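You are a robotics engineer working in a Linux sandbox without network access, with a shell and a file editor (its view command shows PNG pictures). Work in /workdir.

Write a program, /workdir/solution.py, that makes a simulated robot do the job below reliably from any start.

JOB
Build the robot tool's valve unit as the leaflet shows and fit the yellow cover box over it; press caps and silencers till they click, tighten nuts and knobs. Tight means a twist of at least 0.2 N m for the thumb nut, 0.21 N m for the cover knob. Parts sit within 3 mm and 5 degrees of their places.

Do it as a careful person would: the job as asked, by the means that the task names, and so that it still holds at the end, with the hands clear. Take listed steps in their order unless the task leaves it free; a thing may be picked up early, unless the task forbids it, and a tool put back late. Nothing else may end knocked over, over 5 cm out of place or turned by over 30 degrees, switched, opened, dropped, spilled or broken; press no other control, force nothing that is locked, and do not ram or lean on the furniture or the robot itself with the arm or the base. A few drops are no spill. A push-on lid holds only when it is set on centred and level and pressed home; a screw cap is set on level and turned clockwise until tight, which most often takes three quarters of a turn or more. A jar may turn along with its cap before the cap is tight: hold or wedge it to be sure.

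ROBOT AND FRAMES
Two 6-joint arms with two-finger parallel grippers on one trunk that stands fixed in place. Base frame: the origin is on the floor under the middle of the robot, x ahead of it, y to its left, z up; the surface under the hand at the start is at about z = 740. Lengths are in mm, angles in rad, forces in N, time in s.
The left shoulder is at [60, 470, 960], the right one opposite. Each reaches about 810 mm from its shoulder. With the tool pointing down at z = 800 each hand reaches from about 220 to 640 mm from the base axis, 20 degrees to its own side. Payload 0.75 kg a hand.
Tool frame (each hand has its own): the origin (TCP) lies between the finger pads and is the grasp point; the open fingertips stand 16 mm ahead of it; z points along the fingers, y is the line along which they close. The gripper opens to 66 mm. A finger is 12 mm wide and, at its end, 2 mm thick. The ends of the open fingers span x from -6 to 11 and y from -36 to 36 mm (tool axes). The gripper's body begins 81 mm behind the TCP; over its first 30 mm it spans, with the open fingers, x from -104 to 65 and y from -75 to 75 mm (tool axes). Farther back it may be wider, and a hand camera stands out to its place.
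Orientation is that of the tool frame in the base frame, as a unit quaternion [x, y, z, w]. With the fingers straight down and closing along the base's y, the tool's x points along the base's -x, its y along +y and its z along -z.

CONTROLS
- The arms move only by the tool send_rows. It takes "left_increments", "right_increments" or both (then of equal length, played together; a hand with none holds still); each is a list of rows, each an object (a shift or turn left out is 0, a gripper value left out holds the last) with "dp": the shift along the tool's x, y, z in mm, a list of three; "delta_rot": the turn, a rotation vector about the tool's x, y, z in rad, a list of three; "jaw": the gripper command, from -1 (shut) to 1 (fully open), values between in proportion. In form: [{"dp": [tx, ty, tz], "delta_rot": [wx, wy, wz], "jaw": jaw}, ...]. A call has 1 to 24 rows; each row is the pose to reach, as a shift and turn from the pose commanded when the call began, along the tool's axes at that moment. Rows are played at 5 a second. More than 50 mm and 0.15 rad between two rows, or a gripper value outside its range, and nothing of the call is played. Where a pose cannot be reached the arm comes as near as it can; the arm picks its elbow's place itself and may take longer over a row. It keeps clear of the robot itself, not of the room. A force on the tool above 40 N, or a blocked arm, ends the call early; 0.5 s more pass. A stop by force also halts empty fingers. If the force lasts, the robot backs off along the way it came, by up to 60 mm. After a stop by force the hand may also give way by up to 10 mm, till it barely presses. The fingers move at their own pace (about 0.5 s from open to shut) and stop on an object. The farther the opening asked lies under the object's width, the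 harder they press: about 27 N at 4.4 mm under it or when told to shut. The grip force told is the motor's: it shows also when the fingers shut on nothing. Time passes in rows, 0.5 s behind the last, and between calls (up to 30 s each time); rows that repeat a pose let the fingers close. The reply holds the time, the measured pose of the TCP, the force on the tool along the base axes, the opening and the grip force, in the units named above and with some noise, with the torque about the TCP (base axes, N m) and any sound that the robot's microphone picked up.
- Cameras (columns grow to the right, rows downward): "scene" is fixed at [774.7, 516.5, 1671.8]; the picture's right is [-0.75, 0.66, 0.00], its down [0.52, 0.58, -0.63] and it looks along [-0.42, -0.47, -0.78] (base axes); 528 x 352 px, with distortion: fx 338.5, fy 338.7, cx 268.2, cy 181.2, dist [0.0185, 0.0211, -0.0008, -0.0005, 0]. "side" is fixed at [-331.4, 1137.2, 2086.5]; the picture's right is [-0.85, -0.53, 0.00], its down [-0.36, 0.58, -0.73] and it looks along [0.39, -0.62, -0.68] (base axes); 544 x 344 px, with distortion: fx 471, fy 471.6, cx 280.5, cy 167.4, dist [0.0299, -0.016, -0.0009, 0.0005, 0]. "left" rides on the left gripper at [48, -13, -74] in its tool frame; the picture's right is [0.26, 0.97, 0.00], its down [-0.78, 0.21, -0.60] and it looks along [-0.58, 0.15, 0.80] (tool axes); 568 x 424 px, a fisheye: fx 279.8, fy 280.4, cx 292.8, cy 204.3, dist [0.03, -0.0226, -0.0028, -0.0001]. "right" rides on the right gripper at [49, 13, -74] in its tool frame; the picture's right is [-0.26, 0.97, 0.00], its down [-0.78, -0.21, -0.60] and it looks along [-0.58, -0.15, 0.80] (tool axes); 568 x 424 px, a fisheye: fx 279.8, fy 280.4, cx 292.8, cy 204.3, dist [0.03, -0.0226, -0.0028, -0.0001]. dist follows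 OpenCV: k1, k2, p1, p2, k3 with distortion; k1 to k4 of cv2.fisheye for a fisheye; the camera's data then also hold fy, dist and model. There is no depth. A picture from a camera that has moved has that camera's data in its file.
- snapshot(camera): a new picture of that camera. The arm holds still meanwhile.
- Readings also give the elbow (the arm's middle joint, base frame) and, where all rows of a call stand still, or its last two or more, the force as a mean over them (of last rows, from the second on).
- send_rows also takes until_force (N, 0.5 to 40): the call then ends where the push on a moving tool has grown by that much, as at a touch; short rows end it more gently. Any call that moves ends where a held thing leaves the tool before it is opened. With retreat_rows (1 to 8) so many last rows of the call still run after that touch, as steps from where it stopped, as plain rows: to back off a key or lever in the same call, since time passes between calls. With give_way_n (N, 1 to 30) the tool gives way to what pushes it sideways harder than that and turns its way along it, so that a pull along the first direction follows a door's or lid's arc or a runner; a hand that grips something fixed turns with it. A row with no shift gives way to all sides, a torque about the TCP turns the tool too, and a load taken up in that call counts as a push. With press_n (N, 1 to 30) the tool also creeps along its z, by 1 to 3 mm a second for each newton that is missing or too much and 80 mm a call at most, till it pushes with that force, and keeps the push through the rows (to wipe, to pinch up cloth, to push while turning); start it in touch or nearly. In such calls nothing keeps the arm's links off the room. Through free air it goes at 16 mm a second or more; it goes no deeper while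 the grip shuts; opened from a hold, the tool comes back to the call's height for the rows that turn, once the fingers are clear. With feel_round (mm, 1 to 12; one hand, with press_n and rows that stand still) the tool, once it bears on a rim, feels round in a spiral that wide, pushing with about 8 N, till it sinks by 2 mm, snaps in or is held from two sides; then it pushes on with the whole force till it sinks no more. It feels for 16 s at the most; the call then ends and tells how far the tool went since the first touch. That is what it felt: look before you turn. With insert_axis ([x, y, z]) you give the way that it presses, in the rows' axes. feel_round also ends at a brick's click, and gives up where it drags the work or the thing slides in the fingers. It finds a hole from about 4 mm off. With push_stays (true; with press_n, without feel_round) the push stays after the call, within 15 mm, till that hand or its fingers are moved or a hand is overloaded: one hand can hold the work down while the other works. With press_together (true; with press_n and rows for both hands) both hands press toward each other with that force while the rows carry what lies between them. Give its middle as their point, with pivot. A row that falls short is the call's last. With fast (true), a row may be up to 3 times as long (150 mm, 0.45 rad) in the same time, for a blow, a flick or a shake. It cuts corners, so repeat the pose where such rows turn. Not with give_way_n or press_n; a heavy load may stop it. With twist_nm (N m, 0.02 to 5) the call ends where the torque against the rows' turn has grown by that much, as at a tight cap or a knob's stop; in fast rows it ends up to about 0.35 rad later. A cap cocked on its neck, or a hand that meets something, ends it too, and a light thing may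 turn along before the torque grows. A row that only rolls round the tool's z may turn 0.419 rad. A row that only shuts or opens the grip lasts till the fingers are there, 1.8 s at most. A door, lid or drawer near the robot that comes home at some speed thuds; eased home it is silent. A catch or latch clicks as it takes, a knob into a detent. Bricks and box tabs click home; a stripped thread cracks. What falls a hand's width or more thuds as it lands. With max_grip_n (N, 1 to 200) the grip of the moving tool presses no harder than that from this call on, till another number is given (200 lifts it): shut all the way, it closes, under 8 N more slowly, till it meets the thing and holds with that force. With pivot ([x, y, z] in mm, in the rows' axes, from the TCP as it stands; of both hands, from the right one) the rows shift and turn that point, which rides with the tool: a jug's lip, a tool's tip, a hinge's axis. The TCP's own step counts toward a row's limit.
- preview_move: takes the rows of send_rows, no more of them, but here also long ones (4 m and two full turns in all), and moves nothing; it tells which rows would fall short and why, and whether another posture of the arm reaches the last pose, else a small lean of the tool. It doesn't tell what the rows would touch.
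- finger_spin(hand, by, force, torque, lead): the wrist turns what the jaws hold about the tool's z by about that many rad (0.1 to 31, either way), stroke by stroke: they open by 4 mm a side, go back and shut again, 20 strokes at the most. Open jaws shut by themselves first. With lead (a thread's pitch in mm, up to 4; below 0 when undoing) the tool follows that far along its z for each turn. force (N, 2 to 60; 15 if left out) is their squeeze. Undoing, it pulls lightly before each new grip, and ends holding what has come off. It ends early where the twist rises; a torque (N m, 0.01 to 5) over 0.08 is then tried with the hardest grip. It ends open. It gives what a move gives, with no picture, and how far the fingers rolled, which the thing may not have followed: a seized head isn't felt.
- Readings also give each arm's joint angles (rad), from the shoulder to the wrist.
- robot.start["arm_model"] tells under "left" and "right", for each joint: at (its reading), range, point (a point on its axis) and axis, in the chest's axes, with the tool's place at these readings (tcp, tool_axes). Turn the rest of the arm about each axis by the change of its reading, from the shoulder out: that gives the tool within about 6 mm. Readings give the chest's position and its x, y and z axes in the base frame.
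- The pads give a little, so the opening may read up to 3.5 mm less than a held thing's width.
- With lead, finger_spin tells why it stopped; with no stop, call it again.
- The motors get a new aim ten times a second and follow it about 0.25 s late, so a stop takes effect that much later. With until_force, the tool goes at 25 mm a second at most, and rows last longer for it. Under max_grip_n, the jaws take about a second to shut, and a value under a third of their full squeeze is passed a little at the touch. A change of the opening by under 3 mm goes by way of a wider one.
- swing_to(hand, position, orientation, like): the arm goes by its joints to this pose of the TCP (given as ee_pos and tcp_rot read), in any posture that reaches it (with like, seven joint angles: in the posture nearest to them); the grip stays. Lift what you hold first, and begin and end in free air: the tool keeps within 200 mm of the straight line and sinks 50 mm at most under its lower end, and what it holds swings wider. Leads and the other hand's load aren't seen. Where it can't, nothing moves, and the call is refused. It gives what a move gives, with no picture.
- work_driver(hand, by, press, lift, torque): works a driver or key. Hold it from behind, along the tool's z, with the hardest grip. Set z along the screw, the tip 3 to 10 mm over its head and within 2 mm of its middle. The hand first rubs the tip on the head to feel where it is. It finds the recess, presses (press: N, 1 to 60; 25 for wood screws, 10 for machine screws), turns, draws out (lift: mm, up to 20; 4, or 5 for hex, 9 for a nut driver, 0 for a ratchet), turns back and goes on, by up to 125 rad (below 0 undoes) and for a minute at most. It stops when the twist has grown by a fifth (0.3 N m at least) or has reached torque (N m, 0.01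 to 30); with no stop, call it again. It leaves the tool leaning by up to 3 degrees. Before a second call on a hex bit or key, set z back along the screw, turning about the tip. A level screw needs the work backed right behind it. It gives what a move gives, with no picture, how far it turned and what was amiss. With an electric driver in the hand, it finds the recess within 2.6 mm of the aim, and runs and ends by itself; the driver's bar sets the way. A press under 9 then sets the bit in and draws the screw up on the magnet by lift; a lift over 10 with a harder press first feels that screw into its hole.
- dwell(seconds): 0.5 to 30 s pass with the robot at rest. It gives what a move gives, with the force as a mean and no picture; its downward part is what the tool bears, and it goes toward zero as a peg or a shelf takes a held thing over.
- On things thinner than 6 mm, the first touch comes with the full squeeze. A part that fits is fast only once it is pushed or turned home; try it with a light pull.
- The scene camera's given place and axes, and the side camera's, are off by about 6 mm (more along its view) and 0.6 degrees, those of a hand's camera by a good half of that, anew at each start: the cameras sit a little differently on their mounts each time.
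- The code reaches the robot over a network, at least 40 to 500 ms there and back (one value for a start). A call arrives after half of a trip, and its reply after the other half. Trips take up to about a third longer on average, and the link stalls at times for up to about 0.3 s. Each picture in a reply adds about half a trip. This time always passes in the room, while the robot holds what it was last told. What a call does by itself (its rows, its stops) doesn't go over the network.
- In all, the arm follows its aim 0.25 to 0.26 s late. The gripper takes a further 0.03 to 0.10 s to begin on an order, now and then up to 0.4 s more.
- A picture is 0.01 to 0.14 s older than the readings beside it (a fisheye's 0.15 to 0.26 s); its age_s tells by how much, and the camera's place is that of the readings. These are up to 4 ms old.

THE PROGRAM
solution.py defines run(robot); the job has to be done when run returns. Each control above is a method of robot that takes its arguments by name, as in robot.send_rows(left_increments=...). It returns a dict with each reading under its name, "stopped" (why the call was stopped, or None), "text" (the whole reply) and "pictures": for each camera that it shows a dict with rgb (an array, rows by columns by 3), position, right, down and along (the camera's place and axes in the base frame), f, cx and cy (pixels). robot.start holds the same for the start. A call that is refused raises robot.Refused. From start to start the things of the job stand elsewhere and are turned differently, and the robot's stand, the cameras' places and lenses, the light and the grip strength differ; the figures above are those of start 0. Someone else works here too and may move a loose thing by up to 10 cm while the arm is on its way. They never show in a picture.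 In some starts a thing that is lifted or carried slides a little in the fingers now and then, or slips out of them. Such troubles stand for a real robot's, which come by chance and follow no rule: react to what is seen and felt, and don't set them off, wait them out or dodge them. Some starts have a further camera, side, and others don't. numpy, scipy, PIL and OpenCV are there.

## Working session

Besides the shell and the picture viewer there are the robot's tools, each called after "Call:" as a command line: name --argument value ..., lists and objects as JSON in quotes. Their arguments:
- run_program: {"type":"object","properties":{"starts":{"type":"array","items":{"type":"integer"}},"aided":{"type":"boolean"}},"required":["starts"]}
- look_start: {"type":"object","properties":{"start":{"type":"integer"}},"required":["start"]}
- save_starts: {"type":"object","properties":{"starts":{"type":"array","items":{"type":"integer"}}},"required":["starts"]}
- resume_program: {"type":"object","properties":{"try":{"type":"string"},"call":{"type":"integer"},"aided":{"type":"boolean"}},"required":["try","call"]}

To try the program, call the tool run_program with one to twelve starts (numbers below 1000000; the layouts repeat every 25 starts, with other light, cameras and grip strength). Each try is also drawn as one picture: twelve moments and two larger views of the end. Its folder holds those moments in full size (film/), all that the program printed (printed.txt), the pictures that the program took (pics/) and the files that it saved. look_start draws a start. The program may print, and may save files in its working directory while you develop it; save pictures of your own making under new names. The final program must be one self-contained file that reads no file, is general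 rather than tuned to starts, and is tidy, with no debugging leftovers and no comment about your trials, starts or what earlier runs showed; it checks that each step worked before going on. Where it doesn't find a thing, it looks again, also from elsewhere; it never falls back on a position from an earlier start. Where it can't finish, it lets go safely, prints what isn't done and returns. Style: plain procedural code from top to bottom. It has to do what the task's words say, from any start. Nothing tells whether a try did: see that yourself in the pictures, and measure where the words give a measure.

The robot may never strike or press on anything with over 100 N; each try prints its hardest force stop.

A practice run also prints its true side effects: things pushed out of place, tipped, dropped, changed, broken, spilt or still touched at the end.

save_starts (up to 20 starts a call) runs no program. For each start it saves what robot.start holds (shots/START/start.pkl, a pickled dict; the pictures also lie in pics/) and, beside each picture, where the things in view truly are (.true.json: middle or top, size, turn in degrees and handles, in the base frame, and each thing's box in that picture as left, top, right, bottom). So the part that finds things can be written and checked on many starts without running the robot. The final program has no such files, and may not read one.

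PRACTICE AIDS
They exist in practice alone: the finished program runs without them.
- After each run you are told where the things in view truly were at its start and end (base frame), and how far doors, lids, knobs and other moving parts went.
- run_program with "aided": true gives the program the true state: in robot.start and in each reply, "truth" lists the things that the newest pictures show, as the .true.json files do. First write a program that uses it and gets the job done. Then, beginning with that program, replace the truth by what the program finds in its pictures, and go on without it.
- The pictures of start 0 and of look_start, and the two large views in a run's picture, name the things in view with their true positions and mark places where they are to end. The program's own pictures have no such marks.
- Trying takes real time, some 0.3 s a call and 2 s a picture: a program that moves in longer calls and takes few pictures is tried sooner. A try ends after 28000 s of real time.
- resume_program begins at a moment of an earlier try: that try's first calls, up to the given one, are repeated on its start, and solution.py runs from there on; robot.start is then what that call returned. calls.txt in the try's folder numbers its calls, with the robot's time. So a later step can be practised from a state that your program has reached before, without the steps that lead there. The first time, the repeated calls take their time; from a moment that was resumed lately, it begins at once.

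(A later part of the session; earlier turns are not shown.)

View /workdir/runs/041_start776/film.png

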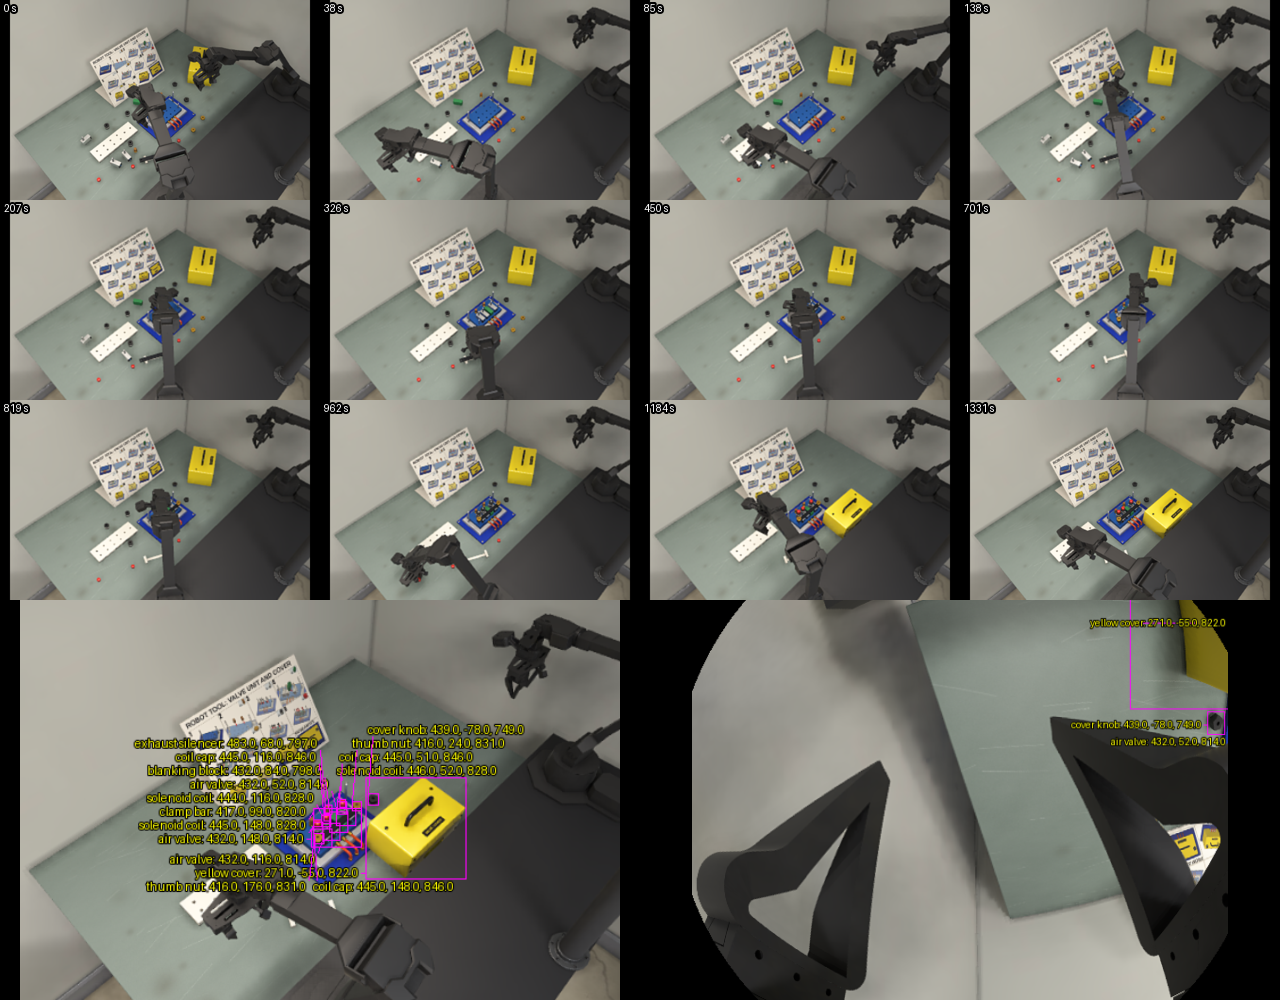

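```bash
cd /workdir; sed -n 760,875p runs/041_start776/trace.txt | grep -v survey_tour | grep -v "picture" | cut -c1-260; cat src/h_find.py | sed -n 190,302p
```

```text
  #492 t=1029 l  6 push_in/lower [448.6  47.1 861.2] off [-0.3 -0.2  0.2] 0.2 deg F [ 3. -4. 11.] Tz -0.02 w 16.4 g 24.3   heard: snap
   left [-0.25 -0.19  0.23]
  #493 t=1030 l  1 seat_part/push_in [448.6  47.1 861.1] off [ 0.   0.  -0.1] 0.0 deg F [ 3. -4. 11.] Tz 0.02 w 16.3 g 24.4   
  #494 t=1031 l  1 put/let_go/set_fingers [446.4  49.7 852.7] off [-2.2  2.6 -8.5] 1.1 deg F [ 2. -3.  4.] Tz 0.0 w 28.2 g 0.0   
  #495 t=1033 l  3 let_go/rise [446.2  49.8 885.4] off [-0.3  0.1 -2.4] 0.2 deg F [ 0. -0. -7.] Tz 0.0 w 28.2 g 0.1   
CHECKPOINT 495 cpu 33 real 853
== plan cover right cost 11.0 REGRIP w 11 tilt 0>0 [ 534. -332.  740.] [270. -60. 747.] 27.0 27.0 stroke 0
  #496 t=1042 l 22 travel/travel [ 288.8  499.5 1009.7] off [-1.2 -0.5 -0.3] 0.2 deg F [ 8. -0.  3.] Tz 0.07 w 28.2 g 0.1   
  #497 t=1047 r 21 pick/travel [ 572.3 -389.   994.6] off [1.2 1.8 1.1] 0.2 deg F [-19.  -3.  -6.] Tz -0.03 w 66.2 g 0.0   
   fit cover 0.77 258 [ 0.55 -0.79 -0.12  0.22 -0.12 -0.02] [0.24 0.3  0.37 0.2  0.19 0.13]
   fit cover 0.77 258 [ 0.55 -0.79 -0.12  0.22 -0.12 -0.02] [0.24 0.3  0.37 0.2  0.19 0.13]
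   fit cover 0.77 best
   support 1.67 36909.0
  #499 t=1052 r 19 pick/come_down [ 532.8 -332.   907.1] off [-0.5 -0.7 -0.7] 0.4 deg F [1. 0. 4.] Tz -0.03 w 26.9 g 0.1   
  #500 t=1054 r  4 make_move/pick [ 532.  -331.8  885.5] off [-1.2 -0.6  0.1] 0.3 deg F [1. 0. 4.] Tz 0.09 w 26.9 g 0.1   
  #501 t=1055 r  1 ke_move/pick/set_fingers [ 531.8 -331.6  885.1] off [-1.4 -0.4 -0.3] 0.3 deg F [-1.  0.  5.] Tz 0.04 w 12.0 g 23.8   
  #502 t=1056 r  3 pick/rise [ 531.2 -332.   912.1] off [-0.6 -0.4 -3. ] 0.2 deg F [  5.   2. -13.] Tz -0.07 w 11.9 g 24.1   
  #503 t=1062 r 24 put/travel [269.5 -58.5 940.8] off [-0.5 -0.7 22.4] 0.1 deg F [-0.  0.  0.] Tz -0.02 w 12.0 g 24.0   
  #504 t=1063 r  2 put/travel [270.1 -57.8 919.1] off [0.1 0.  0.7] 0.3 deg F [ 1. -0.  0.] Tz 0.0 w 12.0 g 23.5   
   fit cover 0.79 133 [-0.37 -0.22  0.56  0.4   0.05  0.26] [0.23 0.09 0.17 0.09 0.19 0.17]
  #506 t=1066 r  6 put/come_down [271.2 -58.1 898.8] off [1.4 0.1 0.9] 0.2 deg F [-0.  2.  0.] Tz 0.02 w 12.0 g 24.1   
  #507 t=1067 r  4 put/lower [268.3 -58.5 891.9] off [-1.5 -0.3 -1.1] 0.2 deg F [-1. -1.  4.] Tz -0.03 w 11.9 g 24.2   
  #508 t=1069 r  1 put/let_go/set_fingers [268.3 -58.5 891.6] off [-1.5 -0.3 -1.3] 0.1 deg F [-2. -2.  3.] Tz -0.08 w 26.5 g 0.1   
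  #509 t=1070 r  3 let_go/rise [269.2 -58.6 924.5] off [ 0.9 -0.  -2.7] 0.4 deg F [ 2.  2. -7.] Tz -0.02 w 26.5 g 0.1   
== plan cover left cost 4.8 final w 11 tilt 30>30 [270. -60. 747.] [447.  96. 752.] 27.0 21.0 stroke 0
  #510 t=1075 r 21 travel/travel [ 289.5 -500.9 1009.2] off [-0.5 -0.9 -0.8] 0.4 deg F [ 7. -0.  2.] Tz 0.0 w 26.5 g 0.0   
  #511 t=1080 l 19 pick/travel [ 271.9   68.6 1056.5] off [1.9 1.3 1. ] 0.3 deg F [-6. 10. -5.] Tz 0.0 w 65.8 g 0.0   
   fit cover 0.91 243 [ 2.38  1.23  0.39  0.8  -4.   -0.01] [0.2  0.62 0.56 0.26 0.25 0.17]
   fit cover 0.91 243 [ 2.38  1.23  0.39  0.8  -4.   -0.01] [0.2  0.62 0.56 0.26 0.25 0.17]
   fit cover 0.91 best
   support 1.60 17523.0
  #513 t=1086 l 24 pick/come_down [266.5 -61.1 972.2] off [-0.9 -1.1 57.3] 0.3 deg F [ 1. -3.  6.] Tz -0.04 w 26.9 g 0.1   
  #514 t=1088 l  6 pick/come_down [267.  -61.2 916.6] off [-0.3 -1.2  1.7] 0.0 deg F [ 0. -3.  5.] Tz -0.05 w 26.9 g 0.1   
  #515 t=1090 l  4 make_move/pick [267.6 -60.3 892.6] off [ 0.3 -0.3 -0.4] 0.3 deg F [ 0. -2.  5.] Tz -0.04 w 26.9 g 0.1   
  #516 t=1091 l  1 ke_move/pick/set_fingers [267.  -60.6 892.1] off [-0.3 -0.6 -1. ] 0.2 deg F [ 2. -4.  6.] Tz -0.08 w 11.9 g 23.9   
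  #517 t=1092 l  3 pick/rise [267.8 -63.8 928.4] off [ 0.7 -3.3  6.3] 1.1 deg F [ 0. -1. -7.] Tz 0.08 w 0.0 g 19.1   
   SLIPPED or stuck
  #518 t=1093 l  1 ove/put_back/set_fingers [268.5 -63.8 929.5] off [ 1.4 -3.3  7.4] 1.1 deg F [ 2. -4.  1.] Tz -0.02 w 0.0 g 19.0  stopped in row 1 (left hand): the held thing left the tool; the commanded pose is now the measured one 
  #519 t=1094 l  1 _move/let_go/set_fingers [268.5 -63.8 929.4] off [ 1.4 -3.3  7.3] 1.1 deg F [ 2. -4.  1.] Tz 0.02 w 0.0 g 19.3   
  #520 t=1096 l  6 let_go/rise [ 267.9  -65.7 1002. ] off [-0.6 -1.9 12.7] 1.2 deg F [ 0. -1. -8.] Tz 0.01 w 0.0 g 19.0   
   LOST cover [273.98 -63.46 813.91]
  #521 t=1102 l 24 travel/travel [ 303.9  487.6 1010.6] off [ 13.9 -12.4   0.6] 4.1 deg F [9. 0. 1.] Tz 0.01 w 0.0 g 19.0   
  #522 t=1103 l  2 travel/travel [ 289.1  500.3 1006.8] off [-0.9  0.3 -3.2] 0.6 deg F [10.  1.  2.] Tz -0.04 w 0.0 g 18.4   
  #523 t=1107 r 17 <genexpr>/travel [ 225.1 -126.3 1048.4] off [-1.8  2.2  2.5] 0.7 deg F [ -4. -10.  -5.] Tz 0.02 w 65.6 g 0.1   
  #525 t=1110 r  9 <genexpr>/travel [ 195.4  -77.5 1044. ] off [ 0.7 -1.3 -1.9] 0.5 deg F [ -3. -12.  -6.] Tz 0.06 w 65.6 g 0.1   
  #527 t=1115 r 16 <genexpr>/travel [ 287.8 -144.  1044.5] off [ 1.  -1.3 -1.4] 0.3 deg F [ 9. 11.  4.] Tz 0.0 w 65.6 g 0.1   
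  #529 t=1120 r 19 travel/travel [ 288.8 -499.7 1009.8] off [-1.2  0.3 -0.2] 0.2 deg F [ 8. -2.  4.] Tz 0.05 w 65.6 g 0.0   
  #542 t=1142 l  5 travel/travel [ 289.6  500.2 1010.6] off [-0.4  0.2  0.6] 0.5 deg F [-8. -0. -4.] Tz -0.04 w 66.0 g 0.1   
   rough [274.6  -60.54 820.8 ] mean 0.8 61146.0
  #551 t=1158 r  8 <genexpr>/travel [ 222.1 -136.2 1078.9] off [ 2.  -0.6 -0.5] 0.3 deg F [ 6. 12.  5.] Tz 0.06 w 65.6 g 0.1   
  #553 t=1162 r  9 <genexpr>/travel [ 181.8  -73.8 1081.3] off [-1.2  1.3  1.9] 0.5 deg F [ -3. -12.  -6.] Tz 0.03 w 65.6 g 0.0   
  #555 t=1166 r 16 <genexpr>/travel [ 291.  -152.4 1078.1] off [ 1.8 -0.3 -1.3] 0.7 deg F [ 8. 10.  5.] Tz -0.04 w 65.6 g 0.1   
   close [274.28 -59.33 821.8 ] tilt 4 mean 0.4 share 0.52 True
  #557 t=1172 r 19 travel/travel [ 289.5 -500.2 1009.9] off [-0.5 -0.2 -0.1] 0.5 deg F [ 8. -1.  4.] Tz 0.03 w 65.6 g 0.1   
  #570 t=1193 l  4 travel/travel [ 291.5  500.7 1010.5] off [1.5 0.7 0.5] 0.4 deg F [-7. -0. -4.] Tz -0.01 w 66.0 g 0.0   
   rough [270.49 -62.25 823.27] mean 0.6 50679.0
  #579 t=1211 r 14 <genexpr>/travel [ 217.9 -136.4 1081.5] off [ 1.4  1.2 -0.3] 0.3 deg F [ 5. 10.  5.] Tz -0.01 w 65.6 g 0.0   
  #581 t=1214 r  9 <genexpr>/travel [ 179.4  -77.9 1083.9] off [ 0.4 -0.6  2. ] 0.3 deg F [ -2. -11.  -6.] Tz 0.03 w 65.6 g 0.1   
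  #583 t=1219 r 16 <genexpr>/travel [ 286.5 -152.3 1080.4] off [ 0.8  1.5 -1.4] 0.6 deg F [ 8. 10.  5.] Tz -0.01 w 65.6 g 0.0   
   close [274.32 -59.36 821.55] tilt 4 mean 0.4 share 0.51 True
   LOST cover None
  #585 t=1224 r 19 travel/travel [ 290.2 -499.4 1008.8] off [ 0.2  0.6 -1.2] 0.4 deg F [ 7. -1.  4.] Tz 0.0 w 65.6 g 0.0   
                share=np.average([found["share"] for found in fits], weights=[found["edge_count"] + 0.1 for found in fits]))


def missing(job, kind):
    return len(kind["seats"]) - sum(part["kind"] is kind for part in job["parts"])


def worth(find):
    """A find's support, less where its edges do not show, as with a shadow."""
    return find["total"] * min(find.get("share", 1) / 0.65, 1) ** 2


def convincing(find):
    return worth(find) > 0.5 * find["area"] + 30


def add_part(job, find):
    job["parts"].append({key: find[key] for key in ("kind", "pose", "uneven", "placed")})
    job["parts"][-1].update(total=find["total"], area=find["area"], rivals="share %.2f" % find["share"])  # DEV
    return job["parts"][-1]


def find_parts(job, views, kinds):
    """Adds the missing parts of these kinds to the job, the best seen first; each explains away its own pixels."""
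    finds = [settled(views, kind, frame) for kind in kinds if missing(job, kind) for rest in kind["rests"]
             for frame in likely_poses(views, kind, rest, sum(missing(job, each) for each in kinds) + 2)]
    while finds := [find for find in finds if missing(job, find["kind"]) and convincing(find)]:
        best = max(finds, key=worth)
        if "share" not in best:
            best.update(polished(job, best["views"][:4], best))
            continue
        found = [(best["kind"]["model"], add_part(job, best)["pose"])]
        if best["kind"] is BAR and not any(model is BAR_REST for model, _ in job["others"]):
            job["others"].append((BAR_REST, best["pose"]))
            found.append(job["others"][-1])
        for view in views:
            expect_also(view, found)
        finds = [find for find in finds if length(middle_of(find) - middle_of(best)) > 16]
        for find in finds:
            if length(middle_of(find) - middle_of(best)) < 250:
                find.update(support(find["views"], find["kind"]["model"], find["pose"]))


def fallen_finds(views, ground, kind):
    """Rough finds of a part that may lie on anything in any way, the best first and one for each place."""
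    finds = []
    for rest in [np.eye(4)] + kind["lying"]:
        for frame in likely_poses(views, kind, rest, 3, ground):
            near = showing(views, kind, frame)
            frame = climb(near, kind["skin"], frame, (3, 1.5), (X, Y, Z), ground)
            finds.append(dict(support(near, kind["model"], frame), kind=kind, pose=frame, placed=False))
    finds = sorted((find for find in finds if find["total"] > 0.3 * find["area"] + 15), key=worth, reverse=True)
    return [find for rank, find in enumerate(finds) if all(length(middle_of(find) - middle_of(each)) > 30 for each in finds[:rank])]


def fallen_pose(job, views, ground, rough, seat):
    """How a roughly found part lies, from close views: flat on one of its sides, leaning on something, or on the seat it was meant for."""
    kind, middle, guesses = rough["kind"], middle_of(rough), []
    rugged = np.ptp(ground_under(ground, 1.2 * (carry(rough["pose"], kind["skin"]["points"]) - middle) + middle)) > 2
    for rest in [np.eye(4)] + kind["lying"]:
        yaws = np.arange(0, 360, 360 if len(kind["turns"]) == 24 and abs(rest[2, 2]) > 0.9 else 12) * DEG
        tries = [climb(views, kind["skin"], pose(middle, Z * yaw) @ pose(-carry(rest, kind["middle"])) @ rest,
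                       (3, 1.5, 0.7) if kind["round"] else (4, 2), (), ground) for yaw in yaws]
        merits = np.array([evidence(views, kind["skin"], each[None])[0] for each in tries])
        for _ in range(min(len(yaws), 2 + kind["round"])):
            best = np.argmax(merits)
            merits[np.cos(yaws - yaws[best]) > 0.5] = -np.inf
            guesses.append((climb(views, kind["skin"], tries[best], (3, 1.5, 0.7), (Z,), ground), False))
            if rugged:
                guesses.append((climb(views, kind["skin"], guesses[-1][0], (3, 1.5, 0.7), (X, Y, Z), ground), True))
    if length((middle - seat[:3, 3])[:2]) < 25:
        guesses += [(shifted(seat, Z * height), True) for height in np.linspace(0, kind["entry"], 3)]
    finds = [polished(job, views, dict(kind=kind, pose=frame, uneven=uneven, placed=False)) for frame, uneven in guesses]
    for find in finds:
        backing = [support([view], kind["model"], found["pose"]) for view, found in zip(views, find["fits"])]
        find.update({key: sum(each[key] for each in backing) for key in ("total", "area")})
        edges = (0.4 + find["share"]) * (1 + sum(found["count"] for found in find["fits"])) ** 0.3
        find["merit"] = find["total"] * edges * (1 - 0.03 * find["uneven"] + 0.01 * find["pose"][2, 2])
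    fallen_pose.finds = finds  # DEV
    return max(finds, key=lambda each: each["merit"])


def find_fallen(job, views, kind, seat):
    """Looks closely at what may be a missing part in these views; returns the part, added to the job, or None."""
    ground = ground_of(job)
    for rough in fallen_finds(prepared(job, views), ground, kind)[:3] if views else []:
        say("   rough", middle_of(rough), "mean %.1f" % (rough["total"] / rough["area"]), rough["area"])  # DEV
        job["parts"].append(rough)
        close = views_round(job, middle_of(rough), 130 + np.ptp(kind["corners"], axis=0).max())
        job["parts"].pop()
        found = fallen_pose(job, prepared(job, close) or showing(views, kind, rough["pose"]), ground, rough, seat)
        say("   close", middle_of(found), "tilt %.0f" % (angle_between(found["pose"][:3, 2], Z) / DEG), "mean %.1f" % (found["total"] / found["area"]), "share %.2f" % found["share"], found["uneven"])  # DEV
        if convincing(found):
            return add_part(job, found)
    return None


def find_fittings(job, views):
    """Finds the edge of the robot's own base, the white rack beside the fixture and the leaflet behind it."""
    fits = [fit(view, ROBOT_BASE[:1], np.eye(4), [own_fingers(job, view)], leeway(np.eye(4), (8, 0.01, 0.01), 1e-4), (14, 7, 3, 2))
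            for view in views if view["pose"][0, 3] < 290]
    job["others"] = [(ROBOT_BASE, pose(X * np.median([each["pose"][0, 3] for each in fits if each["share"] > 0.6 and each["count"] > 30] or [0])))]
    say("base", job["others"][0][1][0, 3])  # DEV
    prepared(job, views)
    for model, offset, spacing in ((RACK, (93.5, 300, 0), 7), (LEAFLET, (265, -20, 0), 16)):
        found = climb(views, upward(skin(model, spacing), np.eye(4)), job["fixture"] @ pose(offset), (24, 12, 6, 3, 1.5))
        say("fitting", gaps(inverse(job["fixture"]) @ found)[[0, 1, 5]] / [1, 1, DEG])  # DEV
        job["others"].append((model, found))
        for view in views:
            expect_also(view, job["others"][-1:])


FAMILIES = ((COVER,), (BAR,), (BLOCK, VALVE), (NUT, SILENCER, CAP), (COIL, KNOB))
```

```bash
cd /workdir; cat src/e_arm.py; cat src/z_dev.py
```

```text
# ------------------------------------------------------------------ the arms' geometry and its calibration

HANDS, SIDE = ("left", "right"), dict(left=1, right=-1)
SHOULDER = dict(left=np.array([60.0, 470, 960]), right=np.array([60.0, -470, 960]))
UPPER_ARM, FOREARM, HAND_LENGTH = np.array([60.0, 0, 300]), 300.0, 199.7
JOINT_LOW = np.array([-2.6, -1.2, 0.36, -1.5, 0.12, -2.95])
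JOINT_HIGH = np.array([2.6, 1.2217, 3.0, 1.5, 2.17, 2.95])
LONGEST_LEVER, STRAIGHT_ELBOW = 640.0, 0.22

# What an arm's readings may be off by: six joints, the camera's shift and turn, the shoulder's shift and lean.
ERROR_SPREAD = np.array([1.0 * DEG] * 3 + [2.5 * DEG] * 3 + [2.0, 2.0, 3.0] + [0.35 * DEG] * 3 + [4.5, 2.5, 1.2] + [0.3 * DEG] * 2)


def other_hand(hand):
    return HANDS[hand == "left"]


def tool_at(hand, joints):
    """The tool's pose as the robot reads it at these joint angles."""
    upper = about(2, joints[..., 0]) @ about(1, joints[..., 1])
    fore = upper @ about(1, joints[..., 2])
    frames = np.zeros(joints.shape[:-1] + (4, 4))
    frames[..., :3, :3] = fore @ about(2, joints[..., 3]) @ about(1, joints[..., 4]) @ about(2, joints[..., 5])
    frames[..., :3, 3] = SHOULDER[hand] + upper @ UPPER_ARM + FOREARM * fore[..., 2] + HAND_LENGTH * frames[..., :3, 2]
    frames[..., 3, 3] = 1
    return frames


def joints_at(hand, frames):
    """The joint angles for tool poses as read; too far away, the elbow comes out straight."""
    wrist = frames[..., :3, 3] - HAND_LENGTH * frames[..., :3, 2] - SHOULDER[hand]
    upper, crook = length(UPPER_ARM), np.arctan2(UPPER_ARM[0], UPPER_ARM[2])
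    bend = np.arccos(np.clip(((wrist ** 2).sum(-1) - upper ** 2 - FOREARM ** 2) / (2 * upper * FOREARM), -1, 1))
    swing = np.arctan2(wrist[..., 1], wrist[..., 0])
    lean = (np.arctan2(np.hypot(wrist[..., 0], wrist[..., 1]), wrist[..., 2])
            - np.arctan2(FOREARM * np.sin(bend), upper + FOREARM * np.cos(bend)))
    rest = np.swapaxes(about(2, swing) @ about(1, lean + bend), -1, -2) @ frames[..., :3, :3]
    return np.stack([swing, lean - crook, bend + crook, np.arctan2(rest[..., 1, 2], rest[..., 0, 2]),
                     np.arccos(np.clip(rest[..., 2, 2], -1, 1)), np.arctan2(rest[..., 2, 1], -rest[..., 2, 0])], -1)


def stand_of(arm):
    shoulder, errors = SHOULDER[arm["hand"]], arm["errors"]
    return pose(shoulder + errors[12:15], (errors[15], errors[16], 0)) @ pose(-shoulder)


def mount_of(arm):
    return arm["mount"] @ pose(arm["errors"][6:9], arm["errors"][9:12])


def tool_of(arm, joints=None):
    """Where the tool truly is, now or at these joint readings."""
    return stand_of(arm) @ tool_at(arm["hand"], (arm["joints"] if joints is None else joints) + arm["errors"][:6])


def joints_for(arm, frames):
    """The joint readings at which the tool truly has these poses."""
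    return joints_at(arm["hand"], inverse(stand_of(arm)) @ np.asarray(frames)) - arm["errors"][:6]


def load_of(arm):
    return arm["held"]["kind"]["weight"] if arm["held"] else 0


def slack(arm, frames):
    """By how many rad tool poses keep off the nearest joint limit; below zero they are out of reach.

    A load needs a well bent elbow, else the joints' friction reads as a force that stops the arm,
    and it must stay near enough to the shoulder to be lifted.
    """
    joints = joints_for(arm, frames)
    straightest = JOINT_LOW[2] - min(arm["errors"][2], 0) + 0.12 * load_of(arm)
    free = np.minimum(np.minimum(joints - JOINT_LOW, JOINT_HIGH - joints).min(-1), joints[..., 2] - straightest)
    lever = np.linalg.norm(np.asarray(frames)[..., :2, 3] - SHOULDER[arm["hand"]][:2], axis=-1)
    return np.minimum(free, (LONGEST_LEVER - lever) / 500) if load_of(arm) else free


def sighting(found, view, centre, floor):
    """What a fit says of the camera's pose, with its weight; centre is where the fit's leeway was set."""
    blur = np.diag(np.repeat(floor, 3) ** 2)
    return dict(joints=view["joints"], seen=inverse(view["pose"]) @ found["pose"] @ centre, centre=centre,
                weight=np.linalg.cholesky(np.linalg.inv(found["doubt"] + blur)))


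def misfits(arm, place):
    """For each of an arm's sightings, how badly it agrees with the arm's errors and this place of the fixture."""
    mount = mount_of(arm)
    rows = [gaps(inverse(sight["centre"]) @ mount @ sight["seen"]) @ sight["weight"] for sight in arm["finger_sights"]]
    if arm["sights"]:
        joints, seen, weight = (np.array([sight[key] for sight in arm["sights"]]) for key in ("joints", "seen", "weight"))
        fixture = pose((place[0], place[1], TABLE_Z), Z * place[2]) @ arm["sights"][0]["centre"]
        rows += list(np.einsum("ni,nij->nj", gaps(inverse(fixture) @ tool_of(arm, joints) @ mount @ seen), weight))
    return np.reshape(rows, (-1, 6))


def calibrate(job):
    """Finds both arms' errors and the fixture's place from all sightings."""
    size = len(ERROR_SPREAD)
    spread = np.concatenate([ERROR_SPREAD, ERROR_SPREAD, (40, 40, 0.12 * DEG)])
    expected = np.concatenate([np.zeros(2 * size), job["fixture_guess"][:2], [0]])
    values = np.concatenate([job["left"]["errors"], job["right"]["errors"], job["fixture"][:2, 3], turn_of(job["fixture"])[2:]])
    for tolerance in (1e3, 20, 5, 5):
        normal, pull = np.diag(spread ** -2.0), (values - expected) / spread ** 2
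        for first, hand in zip((0, size), HANDS):
            own = np.r_[first:first + size, 2 * size:2 * size + 3]
            tried = np.array([misfits(dict(job[hand], errors=each[:size]), each[size:])
                              for each in np.vstack([values[own], values[own] + np.diag(spread[own] / 1000)])])
            weight = np.repeat(1 / (1 + (tried[0] ** 2).sum(1) / tolerance ** 2), 6)
            slope = (tried[1:] - tried[0]).reshape(size + 3, -1) * 1000 / spread[own, None]
            normal[np.ix_(own, own)] += (slope * weight) @ slope.T
            pull[own] += slope @ (weight * tried[0].ravel())
        values = values - np.linalg.solve(normal, pull)
    job["left"]["errors"], job["right"]["errors"] = values[:size], values[size:2 * size]
    job["fixture"] = pose((values[-3], values[-2], TABLE_Z), Z * values[-1])


# ------------------------------------------------------------------ moving

OPEN = 66.0
STIFFNESS = np.array([250e3, 250e3, 250e3, 80e3, 80e3, 80e3])  # N mm per rad
OWN_WEIGHT = np.array([0, 10, 6, 1.6, 1.6, 0])  # N at the tool that would bend each joint as the arm's own weight does


class Slipped(Exception):
    """The part has left the fingers."""


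def read_pose(reply, hand):
    return pose(reply[hand + "_ee_pos"], Rotation.from_quat(reply[hand + "_tcp_rot"]).as_matrix())


def camera_pose(picture):
    axes = np.array([picture["right"], picture["down"], picture["along"]]).T
    return pose(picture["position"], Rotation.from_matrix(axes).as_matrix())


def new_arm(start, hand):
    read = read_pose(start, hand)
    return dict(hand=hand, joints=joints_at(hand, read), command=joints_at(hand, read), unsure=1.0,
                errors=np.zeros(len(ERROR_SPREAD)), mount=inverse(read) @ camera_pose(start["pictures"][hand]),
                sights=[], finger_sights=[], opening=OPEN, width=OPEN, held=None, table=None, parked=False)


def joint_play(joints):
    """How far the command has to lead each joint before its friction yields."""
    load = 0.55 * np.sin(joints[1] + 0.2) + 0.45 * np.sin(joints[1] + joints[2])
    return np.array([2.6, 3.5 + 11.5 * max(load, 0.2), 8.0, 3.3, 3.6, 3.2]) / 1000


def joint_give(arm, joints, push):
    """How far the command has to lead each joint for the tool to carry its load and push down with a force."""
    levers = (tool_at(arm["hand"], joints) - tool_at(arm["hand"], joints + 1e-4 * np.eye(6)))[:, 2, 3] / 1e-4
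    return (push - OWN_WEIGHT - load_of(arm)) * levers / STIFFNESS


def note_readings(job, reply):
    for hand in HANDS:
        job[hand].update(joints=joints_at(hand, read_pose(reply, hand)), width=reply[hand + "_width"])
    for sound in re.findall("snap|pop", reply["text"].partition("heard:")[2]):
        job["clicked"] = sound == "snap"


def bend_elbow(job, arm):
    """Frees an elbow that has gone through straight, from where the hand cannot be drawn in: up, round to the front, and in."""
    for posture in ((arm["joints"][0], 0.8, STRAIGHT_ELBOW), (0, 0.8, STRAIGHT_ELBOW), (0, 0.4, 1.0)):
        command = np.r_[posture, arm["joints"][3:]]
        goal = tool_at(arm["hand"], command)
        with contextlib.suppress(job["robot"].Refused):
            reply = job["robot"].swing_to(hand=arm["hand"], position=goal[:3, 3].tolist(), like=np.insert(command, 2, 0).tolist(),
                                          orientation=Rotation.from_matrix(goal[:3, :3]).as_quat().tolist())
            arm.update(command=command, unsure=1.0)
            note_readings(job, reply)
            trace_call(job, arm, reply, "ELBOW %s" % reply[arm["hand"] + "_joint angles"], 0)  # DEV


def send(job, arm, steps, **options):
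    """Plays rows with one hand and notes where the arms have got to."""
    rows = [dict(dp=step[:3, 3].tolist(), delta_rot=turn_of(step).tolist(), jaw=2 * arm["opening"] / OPEN - 1) for step in steps]
    reply = job["robot"].send_rows(**{arm["hand"] + "_increments": rows}, **options)
    note_readings(job, reply)
    trace_call(job, arm, reply, options, len(rows))  # DEV
    reply["short"] = bool(reply["stopped"]) or "out of reach" in reply["text"]
    if reply["short"]:
        arm.update(command=arm["joints"] + (0 if reply["stopped"] else joint_give(arm, arm["joints"], 0)),
                   unsure=0.5 if "torque grew" in reply["text"] else 5.0)
    if reply[arm["hand"] + "_joint angles"][3] < STRAIGHT_ELBOW:
        reply["short"] = True
        bend_elbow(job, arm)
    if arm["held"] and arm["opening"] == 0 and arm["width"] < arm["held"]["width"] - 4.5:
        raise Slipped
    return reply


def set_fingers(job, arm, opening):
    arm["opening"] = opening
    arm["side"] = np.zeros(6)  # DEV
    send(job, arm, [np.eye(4)])


def rows_between(hand, start, aim, most_turn):
    """Joint angles from a start on to an aim, in steps that one row each can take."""
    for count in itertools.count(1):
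        joints = np.linspace(start, aim, count + 1)
        frames = tool_at(hand, joints)
        steps = gaps(np.linalg.inv(frames[:-1]) @ frames[1:]).reshape(-1, 2, 3)
        if (np.linalg.norm(steps, axis=2) < (45, most_turn)).all() and abs(aim - start).max() < 0.7 * count:
            return list(joints[1:])


def play(job, arm, path, opening=None, push=None, **options):
    """Sends the tool along true poses, leading each joint by its play so that it keeps to them.

    push: with how many N it bears down, at all poses or at each. Without it the tool is taken to end in
    free air, and where the joints come to rest there tells how far the command has drifted.
    """
    hand, start = arm["hand"], arm["joints"]
    goals = np.clip(np.unwrap(np.vstack([start, joints_for(arm, path)]), axis=0)[1:], JOINT_LOW - 0.03, JOINT_HIGH)
    arm["opening"] = arm["opening"] if opening is None else opening
    arm["goal"] = path[-1]  # DEV
    last, side, commands = start + joint_give(arm, start, 0), np.zeros(6), [arm["command"]]
    for joints, force in zip(goals, np.broadcast_to(0 if push is None else push, len(path))):
        bent = joints + joint_give(arm, joints, force)
        side, last = np.clip(side + (bent - last) / 0.001, -1, 1), bent
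        commands += rows_between(hand, commands[-1], bent + side * joint_play(joints), 0.38 if options.get("fast") else 0.135)
    text = ""
    for first in range(0, len(commands) - 1, 24):
        some = np.array(commands[first:first + 25])
        arm["command"] = some[-1]
        arm["side"] = side * (push is None) * (first + 25 >= len(commands))  # DEV
        reply = send(job, arm, inverse(tool_at(hand, some[0])) @ tool_at(hand, some[1:]), **options)
        text += reply["text"]
        if reply["short"]:
            return dict(reply, text=text)
    arm["unsure"] += 0.03 + (length(goals[-1] - start) / 0.6) ** 2
    if push is None:
        arm["unsure"] /= 1 + arm["unsure"]
        arm["command"] = arm["command"] - arm["unsure"] * np.clip(goals[-1] - arm["joints"], -0.06, 0.06) * (abs(side) > 0.9)
    return dict(reply, text=text)


def between(arm, start, goal, pace=32.0):
    """Poses on the way to a goal, with all joints turning evenly."""
    ends = joints_for(arm, [start, goal])
    fine = tool_of(arm, np.linspace(*ends, 21))
    steps = gaps(np.linalg.inv(fine[:-1]) @ fine[1:]).reshape(-1, 2, 3)
    count = int(20 * (np.linalg.norm(steps, axis=2) / (pace, 0.11)).max()) + 1
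    return list(tool_of(arm, np.linspace(*ends, count + 1)[1:]))


def straight(start, goal, pace):
    """Poses on the straight line to a goal nearby."""
    shift, turn = goal[:3, 3] - start[:3, 3], turn_of(goal @ inverse(start))
    count = int(max(length(shift) / pace, length(turn) / 0.08)) + 1
    return [shifted(turned(start, share * turn, start[:3, 3]), share * shift) for share in np.arange(1, count + 1) / count]


def within_reach(arm, frame, margin=0.04):
    """The pose drawn in or pushed out as far as it takes to be reached; the elbow keeps a wider margin than the other joints."""
    out = unit((frame[:3, 3] - SHOULDER[arm["hand"]]) * (1, 1, 0))
    shifts = sorted(range(-200, 120, 4), key=abs)
    frames = np.array([shifted(frame, out * shift) for shift in shifts])
    free = np.minimum(slack(arm, frames), (joints_for(arm, frames)[:, 2] - JOINT_LOW[2]) / 5)
    return frames[np.argmax(np.minimum(free, margin))]


def table_span(job):
    return np.maximum(job["fixture"][:2, 3] + TABLE_SPAN, (185, -np.inf))


def look(job, arm):
    """A new picture of a hand's camera, placed by the calibration."""
    picture = job["robot"].snapshot(camera=arm["hand"])["pictures"][arm["hand"]]
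    arm["joints"] = joints_at(arm["hand"], camera_pose(picture) @ inverse(arm["mount"]))
    view = make_view(picture, tool_of(arm) @ mount_of(arm), table_span(job), arm["table"])
    view.update(joints=arm["joints"], hand=arm["hand"], width=arm["width"], other_joints=job[other_hand(arm["hand"])]["joints"])
    arm["table"] = view["table"]
    trace_picture(job, arm, picture, view)  # DEV
    return view


def own_fingers(job, view):
    return fingers(round(view["width"])), view["pose"] @ inverse(mount_of(job[view["hand"]]))
import os,pickle,time,sys
_log=None; UNITS=np.array([1,1,1,DEG,DEG,DEG]); _t0=time.time()
def say(*a):
    global _log
    if _log is None: _log=open('trace.txt','w'); np.set_printoptions(precision=2,suppress=True,linewidth=200)
    print(*a,file=_log,flush=True)
def extra(r):
    keys=('time_s','left_','right_','chest','left joints','right joints','stops so far')
    return ' | '.join(l for l in r['text'].split('\n') if l.strip() and not l.startswith(keys) and l!=r['stopped'])
def trace_call(job,arm,reply,options,rows):
    job['calls']=job.get('calls',0)+1; h=arm['hand']; T=tool_of(arm); goal=arm.get('goal',T)
    names=[sys._getframe(k).f_code.co_name for k in (4,3,2)]
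    say('  #%d t=%.0f %s'%(job['calls'],reply['time_s'],h[0]),'%2d'%rows,'/'.join(n for n in names if n not in('play','go'))[-24:],T[:3,3].round(1),'off',(T[:3,3]-goal[:3,3]).round(1),'%.1f deg'%(length(turn_of(inverse(goal)@T))/DEG),'F',np.round(reply[h+'_contact_force']),'Tz',reply[h+'_wrist_torque'][2],'w',reply[h+'_width'],'g',reply[h+'_finger_force'],options or '',reply['stopped'] or '',extra(reply))
    job.setdefault('log',[]).append((job['calls'],h,arm['joints'],arm['command'],joints_for(arm,goal),arm.get('side'),reply[h+'_contact_force'],reply[h+'_wrist_torque']))
def trace_picture(job,arm,picture,view):
    job['calls']=job.get('calls',0)+1; n=job['npic']=job.get('npic',-1)+1; view['n']=n
    os.makedirs('v',exist_ok=True)
    pickle.dump(dict(picture=picture,joints=view['joints'],hand=arm['hand'],width=arm['width'],pose=view['pose'],job=strip(job,('sights','log'))),open('v/%03d.pkl'%n,'wb'))
    say('  #%d picture %d %s'%(job['calls'],n,arm['hand']))
MODELS=dict(ROBOT_BASE=ROBOT_BASE,RACK=RACK,LEAFLET=LEAFLET,BAR_REST=BAR_REST,UNEXPLORED=UNEXPLORED)
def strip(x,drop=()):
    if isinstance(x,dict): return {k:(v['name'] if k=='kind' else [([n for n in MODELS if MODELS[n] is m][0],f) for m,f in v] if k=='others' else strip(v,drop)) for k,v in x.items() if k not in('robot','model','edges','view','views','tries','move')+drop}
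    if isinstance(x,list): return [strip(v,drop) for v in x]
    return x
def unstrip(j,robot=None):
    j['robot']=robot; j['others']=[(MODELS[n],f) for n,f in j['others']]
    for p in j['parts']: p['kind']=[k for k in STEPS if k['name']==p['kind']][0]; p.setdefault('uneven',False)
    for h in HANDS:
        if j[h]['held']: j[h]['held']=[p for p in j['parts'] if np.allclose(p['pose'],j[h]['held']['pose'])][0]
    return j
def checkpoint(job):
    os.makedirs('c',exist_ok=True); pickle.dump(strip(job),open('c/%d.pkl'%job['calls'],'wb'))
    say('CHECKPOINT',job['calls'],'cpu %.0f real %.0f'%(time.process_time(),time.time()-_t0))
def trace_move(m):
    p=m['part']; g=m['grip']
    say('== plan',p['kind']['name'],m['arm']['hand'],'cost %.1f'%m['cost'],'final' if m['final'] else 'REGRIP','w',m['width'],'tilt %.0f>%.0f'%tuple(angle_between((F@g)[:3,2],-Z)/DEG for F in(p['pose'],m['seat'])),p['pose'][:3,3].round(),m['seat'][:3,3].round(),m['opening'],m['release'],'stroke %.0f'%(m['stroke']/DEG))
def trace_parts(job):
    say('fixture',job['fixture'][:2,3],turn_of(job['fixture'])[2]/DEG)
    U=np.r_[[DEG]*6,1,1,1,[DEG]*3,1,1,1,DEG,DEG]
    for h in HANDS: say(h,job[h]['errors']/U)
    for p in job['parts']: say('part %-15s'%p['kind']['name'],carry(p['pose'],p['kind']['middle']).round(1),'yaw %.0f'%(np.arctan2(p['pose'][1,0],p['pose'][0,0])/DEG),'LYING' if p['pose'][2,2]<.9 else '','mean %.2f area %.0f'%(p['total']/p['area'],p['area']),p['rivals'])
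    say('parts',len(job['parts']))
def trace_fit(view,model,frame,around):
    if 'n' not in view: return
    if 'im' not in view: view['im']=view['rgb'].copy()
    e=outline(view,model,frame,around,3.0)
    for u in np.round(project(view,carry(frame,e['points']))).astype(int): view['im'][u[1],u[0]]=(255,0,255)
    cv2.imwrite('v/%03d.png'%view['n'],view['im'][:,:,::-1])
TRUE_NAMES={'air valve':VALVE,'exhaust silencer':SILENCER,'blanking block':BLOCK,'clamp bar':BAR,'thumb nut':NUT,'solenoid coil':COIL,'coil cap':CAP,'yellow cover':COVER,'cover knob':KNOB}
def truth_parts(th):
    out=[]
    for t in th:
        k=TRUE_NAMES[t['name']]; F=pose((*t['centre'][:2],740),Z*(t['yaw']+90)*DEG)
        out.append(dict(kind=k,pose=F@(k['rests'][0] if t['tilt']<30 else k['rests'][-1]),placed=False,uneven=False,truth=t))
    return out
def resume(robot,run,call):
    job=unstrip(pickle.load(open('/workdir/runs/%s/c/%d.pkl'%(run,call),'rb')),robot); job['log']=[]
    for h in HANDS:
        if int(run[:3])<18: job[h]['unsure']=20
    return job
```

```bash
cd /workdir; grep -n "picture" runs/041_start776/trace.txt | sed -n 58,82p | tr '\n' ' '; python dev/sheet.py 041_start776 62-64,75-77,102-104 2>&1 | tail -1; cat dev/sheet.py; cat dev/rf.py; cat src/c_colours.py; sed -n 1,120p src/d_vision.py
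```

```text
731:  #474 picture 57 left 743:  #481 picture 58 left 754:  #488 picture 59 left 769:  #498 picture 60 right 780:  #505 picture 61 right 789:  #512 picture 62 left 807:  #524 picture 63 right 809:  #526 picture 64 right 811:  #528 picture 65 right 814:  #531 picture 66 left 816:  #533 picture 67 left 818:  #535 picture 68 left 820:  #537 picture 69 left 822:  #539 picture 70 left 824:  #541 picture 71 left 827:  #544 picture 72 right 829:  #546 picture 73 right 831:  #548 picture 74 right 833:  #550 picture 75 right 836:  #552 picture 76 right 838:  #554 picture 77 right 840:  #556 picture 78 right 844:  #559 picture 79 left 846:  #561 picture 80 left 848:  #563 picture 81 left ValueError: invalid literal for int() with base 10: '64,75'
import sys,cv2,pickle,os,numpy as np
sys.path.insert(0,'/workdir/dev'); from cam import tile
run=sys.argv[1]; ims=[]; crop=os.environ.get('CROP')
for a in sys.argv[2:]:
    r=run
    if ':' in a: r,a=a.split(':')
    for n in (range(int(a.split('-')[0]),int(a.split('-')[1])+1) if '-' in a else [int(a)]):
        f=f'/workdir/runs/{r}/v/{n:03d}'
        if not os.path.exists(f+'.pkl'): continue
        im=cv2.imread(f+'.png')[:,:,::-1] if os.path.exists(f+'.png') and not os.environ.get('RAW') else pickle.load(open(f+'.pkl','rb'))['picture']['rgb']
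        im=(255*(im/255.)**.75).astype(np.uint8)
        if crop: x0,y0,x1,y1=map(int,crop.split(',')); im=im[y0:y1,x0:x1]
        im=np.ascontiguousarray(im); cv2.putText(im,str(n),(4,16),0,.55,(255,255,0),2); ims.append(im)
n=int(os.environ.get('N',3)); tile(ims,n,'/workdir/tmp/a.png',float(os.environ.get('K',1)))
# re-run the finding on a run's survey pictures
import sys,os,pickle,glob,time; sys.path.insert(0,'/workdir'); sys.path.insert(0,'/workdir/dev'); os.chdir('/workdir/tmp')
import solution as S
from solution import *
np.set_printoptions(precision=2,suppress=True,linewidth=200)
def load_view(run,n,job):
    d=pickle.load(open(f'/workdir/runs/{run}/v/{n:03d}.pkl','rb')); arm=job[d['hand']]
    v=make_view(d['picture'],tool_of(arm,d['joints'])@mount_of(arm),table_span(job),d['job'][d['hand']]['table'])
    v.update(joints=d['joints'],hand=d['hand'],width=d['width'],other_joints=d['job'][other_hand(d['hand'])]['joints'],k=n); return v
def load(run):
    f=min(glob.glob(f'/workdir/runs/{run}/c/*.pkl'),key=lambda p:int(p.split('/')[-1][:-4]))
    job=unstrip(pickle.load(open(f,'rb'))); views=[load_view(run,n,job) for n in range(job['npic']+1)]
    return job,views
def crops(views,p,R=30,K=3,most=12):
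    from cam import tile
    ims=[]
    for v in views:
        u=project(v,np.array(p,float))
        if in_picture(v,u,0):
            im=cv2.getRectSubPix(v['rgb'],(2*R,2*R),tuple(u.tolist())); im=cv2.resize((255*(im/255.)**.75).astype(np.uint8),None,fx=K,fy=K,interpolation=cv2.INTER_CUBIC)
            cv2.putText(im,str(v['k']),(4,16),0,.55,(255,255,0),2); ims.append(im)
    return ims[:most]

# The paints' colours relative to the table's: paint, weight, middle and spread of (brightness, redness, blueness).
COLOURS = [
    (TABLE, 0.85, (0.06, 0.02, 0.03), (0.14, 0.14, 0.17)),
    (TABLE, 0.15, (-0.35, 0.10, 0.10), (0.25, 0.20, 0.25)),
    (BLACK, 0.40, (-1.29, 0.42, 0.33), (0.32, 0.38, 0.52)),
    (BLACK, 0.28, (-0.62, 1.03, 0.63), (0.21, 0.17, 0.27)),
    (BLACK, 0.27, (-0.85, 0.65, 1.01), (0.23, 0.19, 0.26)),
    (BLACK, 0.05, (-0.80, 1.50, -2.0), (0.35, 0.30, 0.70)),
    (METAL, 1.00, (0.31, 1.10, 0.69), (0.26, 0.24, 0.30)),
    (MIRROR, 0.26, (-0.40, -0.38, 2.28), (0.22, 0.65, 0.38)),
    (MIRROR, 0.37, (-0.17, 0.06, 0.11), (0.16, 0.30, 0.27)),
    (MIRROR, 0.37, (-0.14, 0.75, 0.81), (0.28, 0.28, 0.68)),
    (WHITE, 1.00, (0.52, 1.00, 0.60), (0.18, 0.38, 0.38)),
    (RED, 0.43, (-0.12, 3.59, -2.06), (0.22, 0.18, 0.32)),
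    (RED, 0.57, (-0.19, 3.54, -0.31), (0.36, 0.26, 0.42)),
    (ORANGE, 1.00, (-0.38, 2.73, -2.37), (0.33, 0.16, 0.19)),
    (BRASS, 0.74, (-0.22, 2.40, -2.87), (0.38, 0.22, 0.15)),
    (BRASS, 0.26, (-0.14, 1.45, -2.40), (0.71, 0.59, 0.36)),
    (BRASS, 0.05, (0.45, 0.80, -1.50), (0.20, 0.30, 0.90)),
    (GREEN, 1.00, (-0.41, -2.86, -2.51), (0.36, 0.20, 0.20)),
    (YELLOW, 1.00, (0.08, 2.04, -3.38), (0.24, 0.18, 0.15)),
    (NAVY, 1.00, (-0.33, -1.36, 3.46), (0.24, 0.62, 0.22)),
    (BLUE, 1.00, (-0.14, -2.49, 3.07), (0.30, 0.18, 0.16)),
    (HOLE, 0.50, (-2.00, 0.27, 0.19), (0.80, 0.40, 0.50)),
    (HOLE, 0.50, (-1.41, -2.03, 3.17), (0.28, 0.30, 0.20)),
    (BORE, 0.25, (-1.15, 3.25, -0.40), (0.30, 0.25, 0.35)),
]
COLOUR_LOW, COLOUR_STEP, COLOUR_CELLS = np.float32([-2.4, -3.4, -3.8]), np.float32([0.14, 0.15, 0.15]), (24, 51, 52)
COLOUR_GRID = COLOUR_LOW + COLOUR_STEP * np.indices(COLOUR_CELLS).reshape(3, -1).T

# ------------------------------------------------------------------ pictures

def project(view, points):
    """Pixels of points in the base frame."""
    local = (points - view["pose"][:3, 3]) @ view["pose"][:3, :3]
    k = view["dist"]
    off = np.hypot(local[..., 0], local[..., 1]) + 1e-9
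    angle = np.arctan2(off, local[..., 2])
    if view["model"] == "fisheye":
        square = np.minimum(angle, 1.3) ** 2
        bent = angle * (1 + square * (k[0] + square * (k[1] + square * (k[2] + square * k[3]))))
    else:
        flat = np.tan(np.minimum(angle, 1.2))
        bent = flat * (1 + flat ** 2 * (k[0] + flat ** 2 * k[1]))
    return local[..., :2] * (bent / off)[..., None] * view["focal"] + view["centre"]


def rays(view, pixels):
    """Unit directions in the base frame through pixels of a hand camera."""
    flat = (pixels - view["centre"]) / view["focal"]
    k = view["dist"]
    bent = np.hypot(flat[..., 0], flat[..., 1]) + 1e-9
    angle = bent
    for _ in range(4):
        square = np.minimum(angle, 1.3) ** 2
        angle = bent / (1 + square * (k[0] + square * (k[1] + square * (k[2] + square * k[3]))))
    local = np.concatenate([flat * (np.sin(angle) / bent)[..., None], np.cos(angle)[..., None]], -1)
    return local @ view["pose"][:3, :3].T


def on_table(view, ways):
    """Whether rays from the camera end on the table."""
    eye = view["pose"][:3, 3]
    ends = eye + ways * ((TABLE_Z - eye[2]) / np.minimum(ways[..., 2], -1e-3))[..., None]
    return ((ends[..., :2] > view["span"][0]) & (ends[..., :2] < view["span"][1])).all(-1)


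def in_picture(view, pixels, margin=3):
    rows, columns = view["rgb"].shape[:2]
    return ((pixels > margin).all(-1) & (pixels < (columns - 1 - margin, rows - 1 - margin)).all(-1)
            & (np.linalg.norm(pixels - view["centre"], axis=-1) < 1.03 * view["focal"][0] - margin))


def colour_table():
    """The chance of each paint in every cell of a grid over brightness, redness and blueness."""
    density = np.full((len(COLOUR_GRID), OTHER + 1), 1e-5, np.float32)
    density[:, OTHER] = 0.004
    for paint, weight, middle, spread in COLOURS:
        density[:, paint] += weight / np.prod(spread) * (1 + (((COLOUR_GRID - middle) / spread) ** 2).sum(1) / 5) ** -4 / 14
    return density / density.sum(1, keepdims=True)


CHANCE = colour_table()
LIKENESS = np.sqrt(CHANCE / CHANCE.max(1, keepdims=True))
LIKENESS[:, OTHER] = 0.7
LIKENESS[:, HOLE] = np.maximum(LIKENESS[:, HOLE], np.clip(-0.3 - COLOUR_GRID[:, 0], 0, 0.8))
PASSES_FOR = np.eye(OTHER + 1, dtype=np.float32)
PASSES_FOR[[WHITE, METAL, BORE], [METAL, WHITE, RED]] = 1, 1, 0.6
PASSES_FOR[[TABLE, METAL, WHITE, BLACK], MIRROR] = 0.6, 0.6, 0.4, 0.1
ODDS = np.log(CHANCE @ PASSES_FOR + 0.04)
ODDS[:, OTHER] = -0.5


def colour_features(rgb, table_colour):
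    """Brightness, redness and blueness, all relative to the table's colour."""
    red, green, blue = np.moveaxis(rgb / np.float32(table_colour), -1, 0)
    mean = (red + green + blue) / 3
    return np.stack([np.log(mean + 0.05)] + [np.arcsinh(20 * (tint - green) / (mean + 0.3)) for tint in (red, blue)], -1)


def lens(picture, frame):
    return dict(pose=frame, model=picture["model"], dist=picture["dist"],
                focal=np.array([picture["f"], picture["fy"]]), centre=np.array([picture["cx"], picture["cy"]]))


def make_view(picture, frame, span, former_table):
    """A picture with its lens, its pose, and the colour cell of every pixel."""
    smooth = cv2.GaussianBlur(picture["rgb"].astype(np.float32), (0, 0), 0.6)
    view = dict(lens(picture, frame), rgb=np.uint8(smooth + 0.5), span=span)
    pixels = np.mgrid[0:smooth.shape[1]:5, 0:smooth.shape[0]:5].reshape(2, -1).T
    colours = smooth[pixels[:, 1], pixels[:, 0]] + 1
    tint = colours[:, [0, 2]] / colours[:, 1:2]
    usable = on_table(view, rays(view, pixels)) & (colours[:, 1] > 62) & (colours[:, 1] < 245)
    if former_table is None:
        usable &= (abs(tint - (0.95, 0.92)) < 0.25).all(1)
        former_table = np.median(colours[usable], 0)
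    usable &= (abs(tint - former_table[[0, 2]] / former_table[1]) < 0.035).all(1)
    view["table"] = np.median(colours[usable], 0) if usable.sum() > 200 else former_table
    cell = np.round((colour_features(smooth, view["table"]) - COLOUR_LOW) / COLOUR_STEP).astype(int)
    view["cell"] = np.ravel_multi_index(np.moveaxis(cell, -1, 0), COLOUR_CELLS, mode="clip").astype(np.uint16)
    return view


def cells_at(view, pixels):
    return view["cell"][tuple(np.clip(pixels[..., 1 - k] + 0.5, 0, view["cell"].shape[k] - 1).astype(int) for k in (0, 1))]


def trace(view, scene, way):
    """What rays from the camera meet of a scene, a list of (model, pose): depth, paint and index in the scene."""
    eye = view["pose"][:3, 3]
    depth = np.full(len(way), np.inf)
    paint = np.where(on_table(view, way), TABLE, OTHER)
    owner = np.full(len(way), -1)
    for index, (model, frame) in enumerate(scene):
        own_way, own_eye = way @ frame[:3, :3], (eye - frame[:3, 3]) @ frame[:3, :3]
        for piece in model:
            to_middle = piece["middle"] - own_eye
            clear = to_middle @ to_middle - piece["radius"] ** 2
            near = np.nonzero(own_way @ to_middle > (np.sqrt(clear) if clear > 0 else -np.inf))[0]
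            if len(near):
                slope = own_way[near] @ piece["planes"][:, :3].T + 1e-12
                reach = -(piece["planes"][:, :3] @ own_eye + piece["planes"][:, 3]) / slope
                entries = np.where(slope < 0, reach, -np.inf)
                enter = entries.max(1)
                hit = (enter < np.where(slope > 0, reach, np.inf).min(1)) & (enter > 0) & (enter < depth[near])
                depth[near[hit]], paint[near[hit]], owner[near[hit]] = enter[hit], piece["paint"], index
                if piece["paint"] == METAL:
                    upright = piece["planes"][entries[hit].argmax(1), :3] @ frame[2, :3] < 0.6
                    paint[near[hit][upright]] = MIRROR
```

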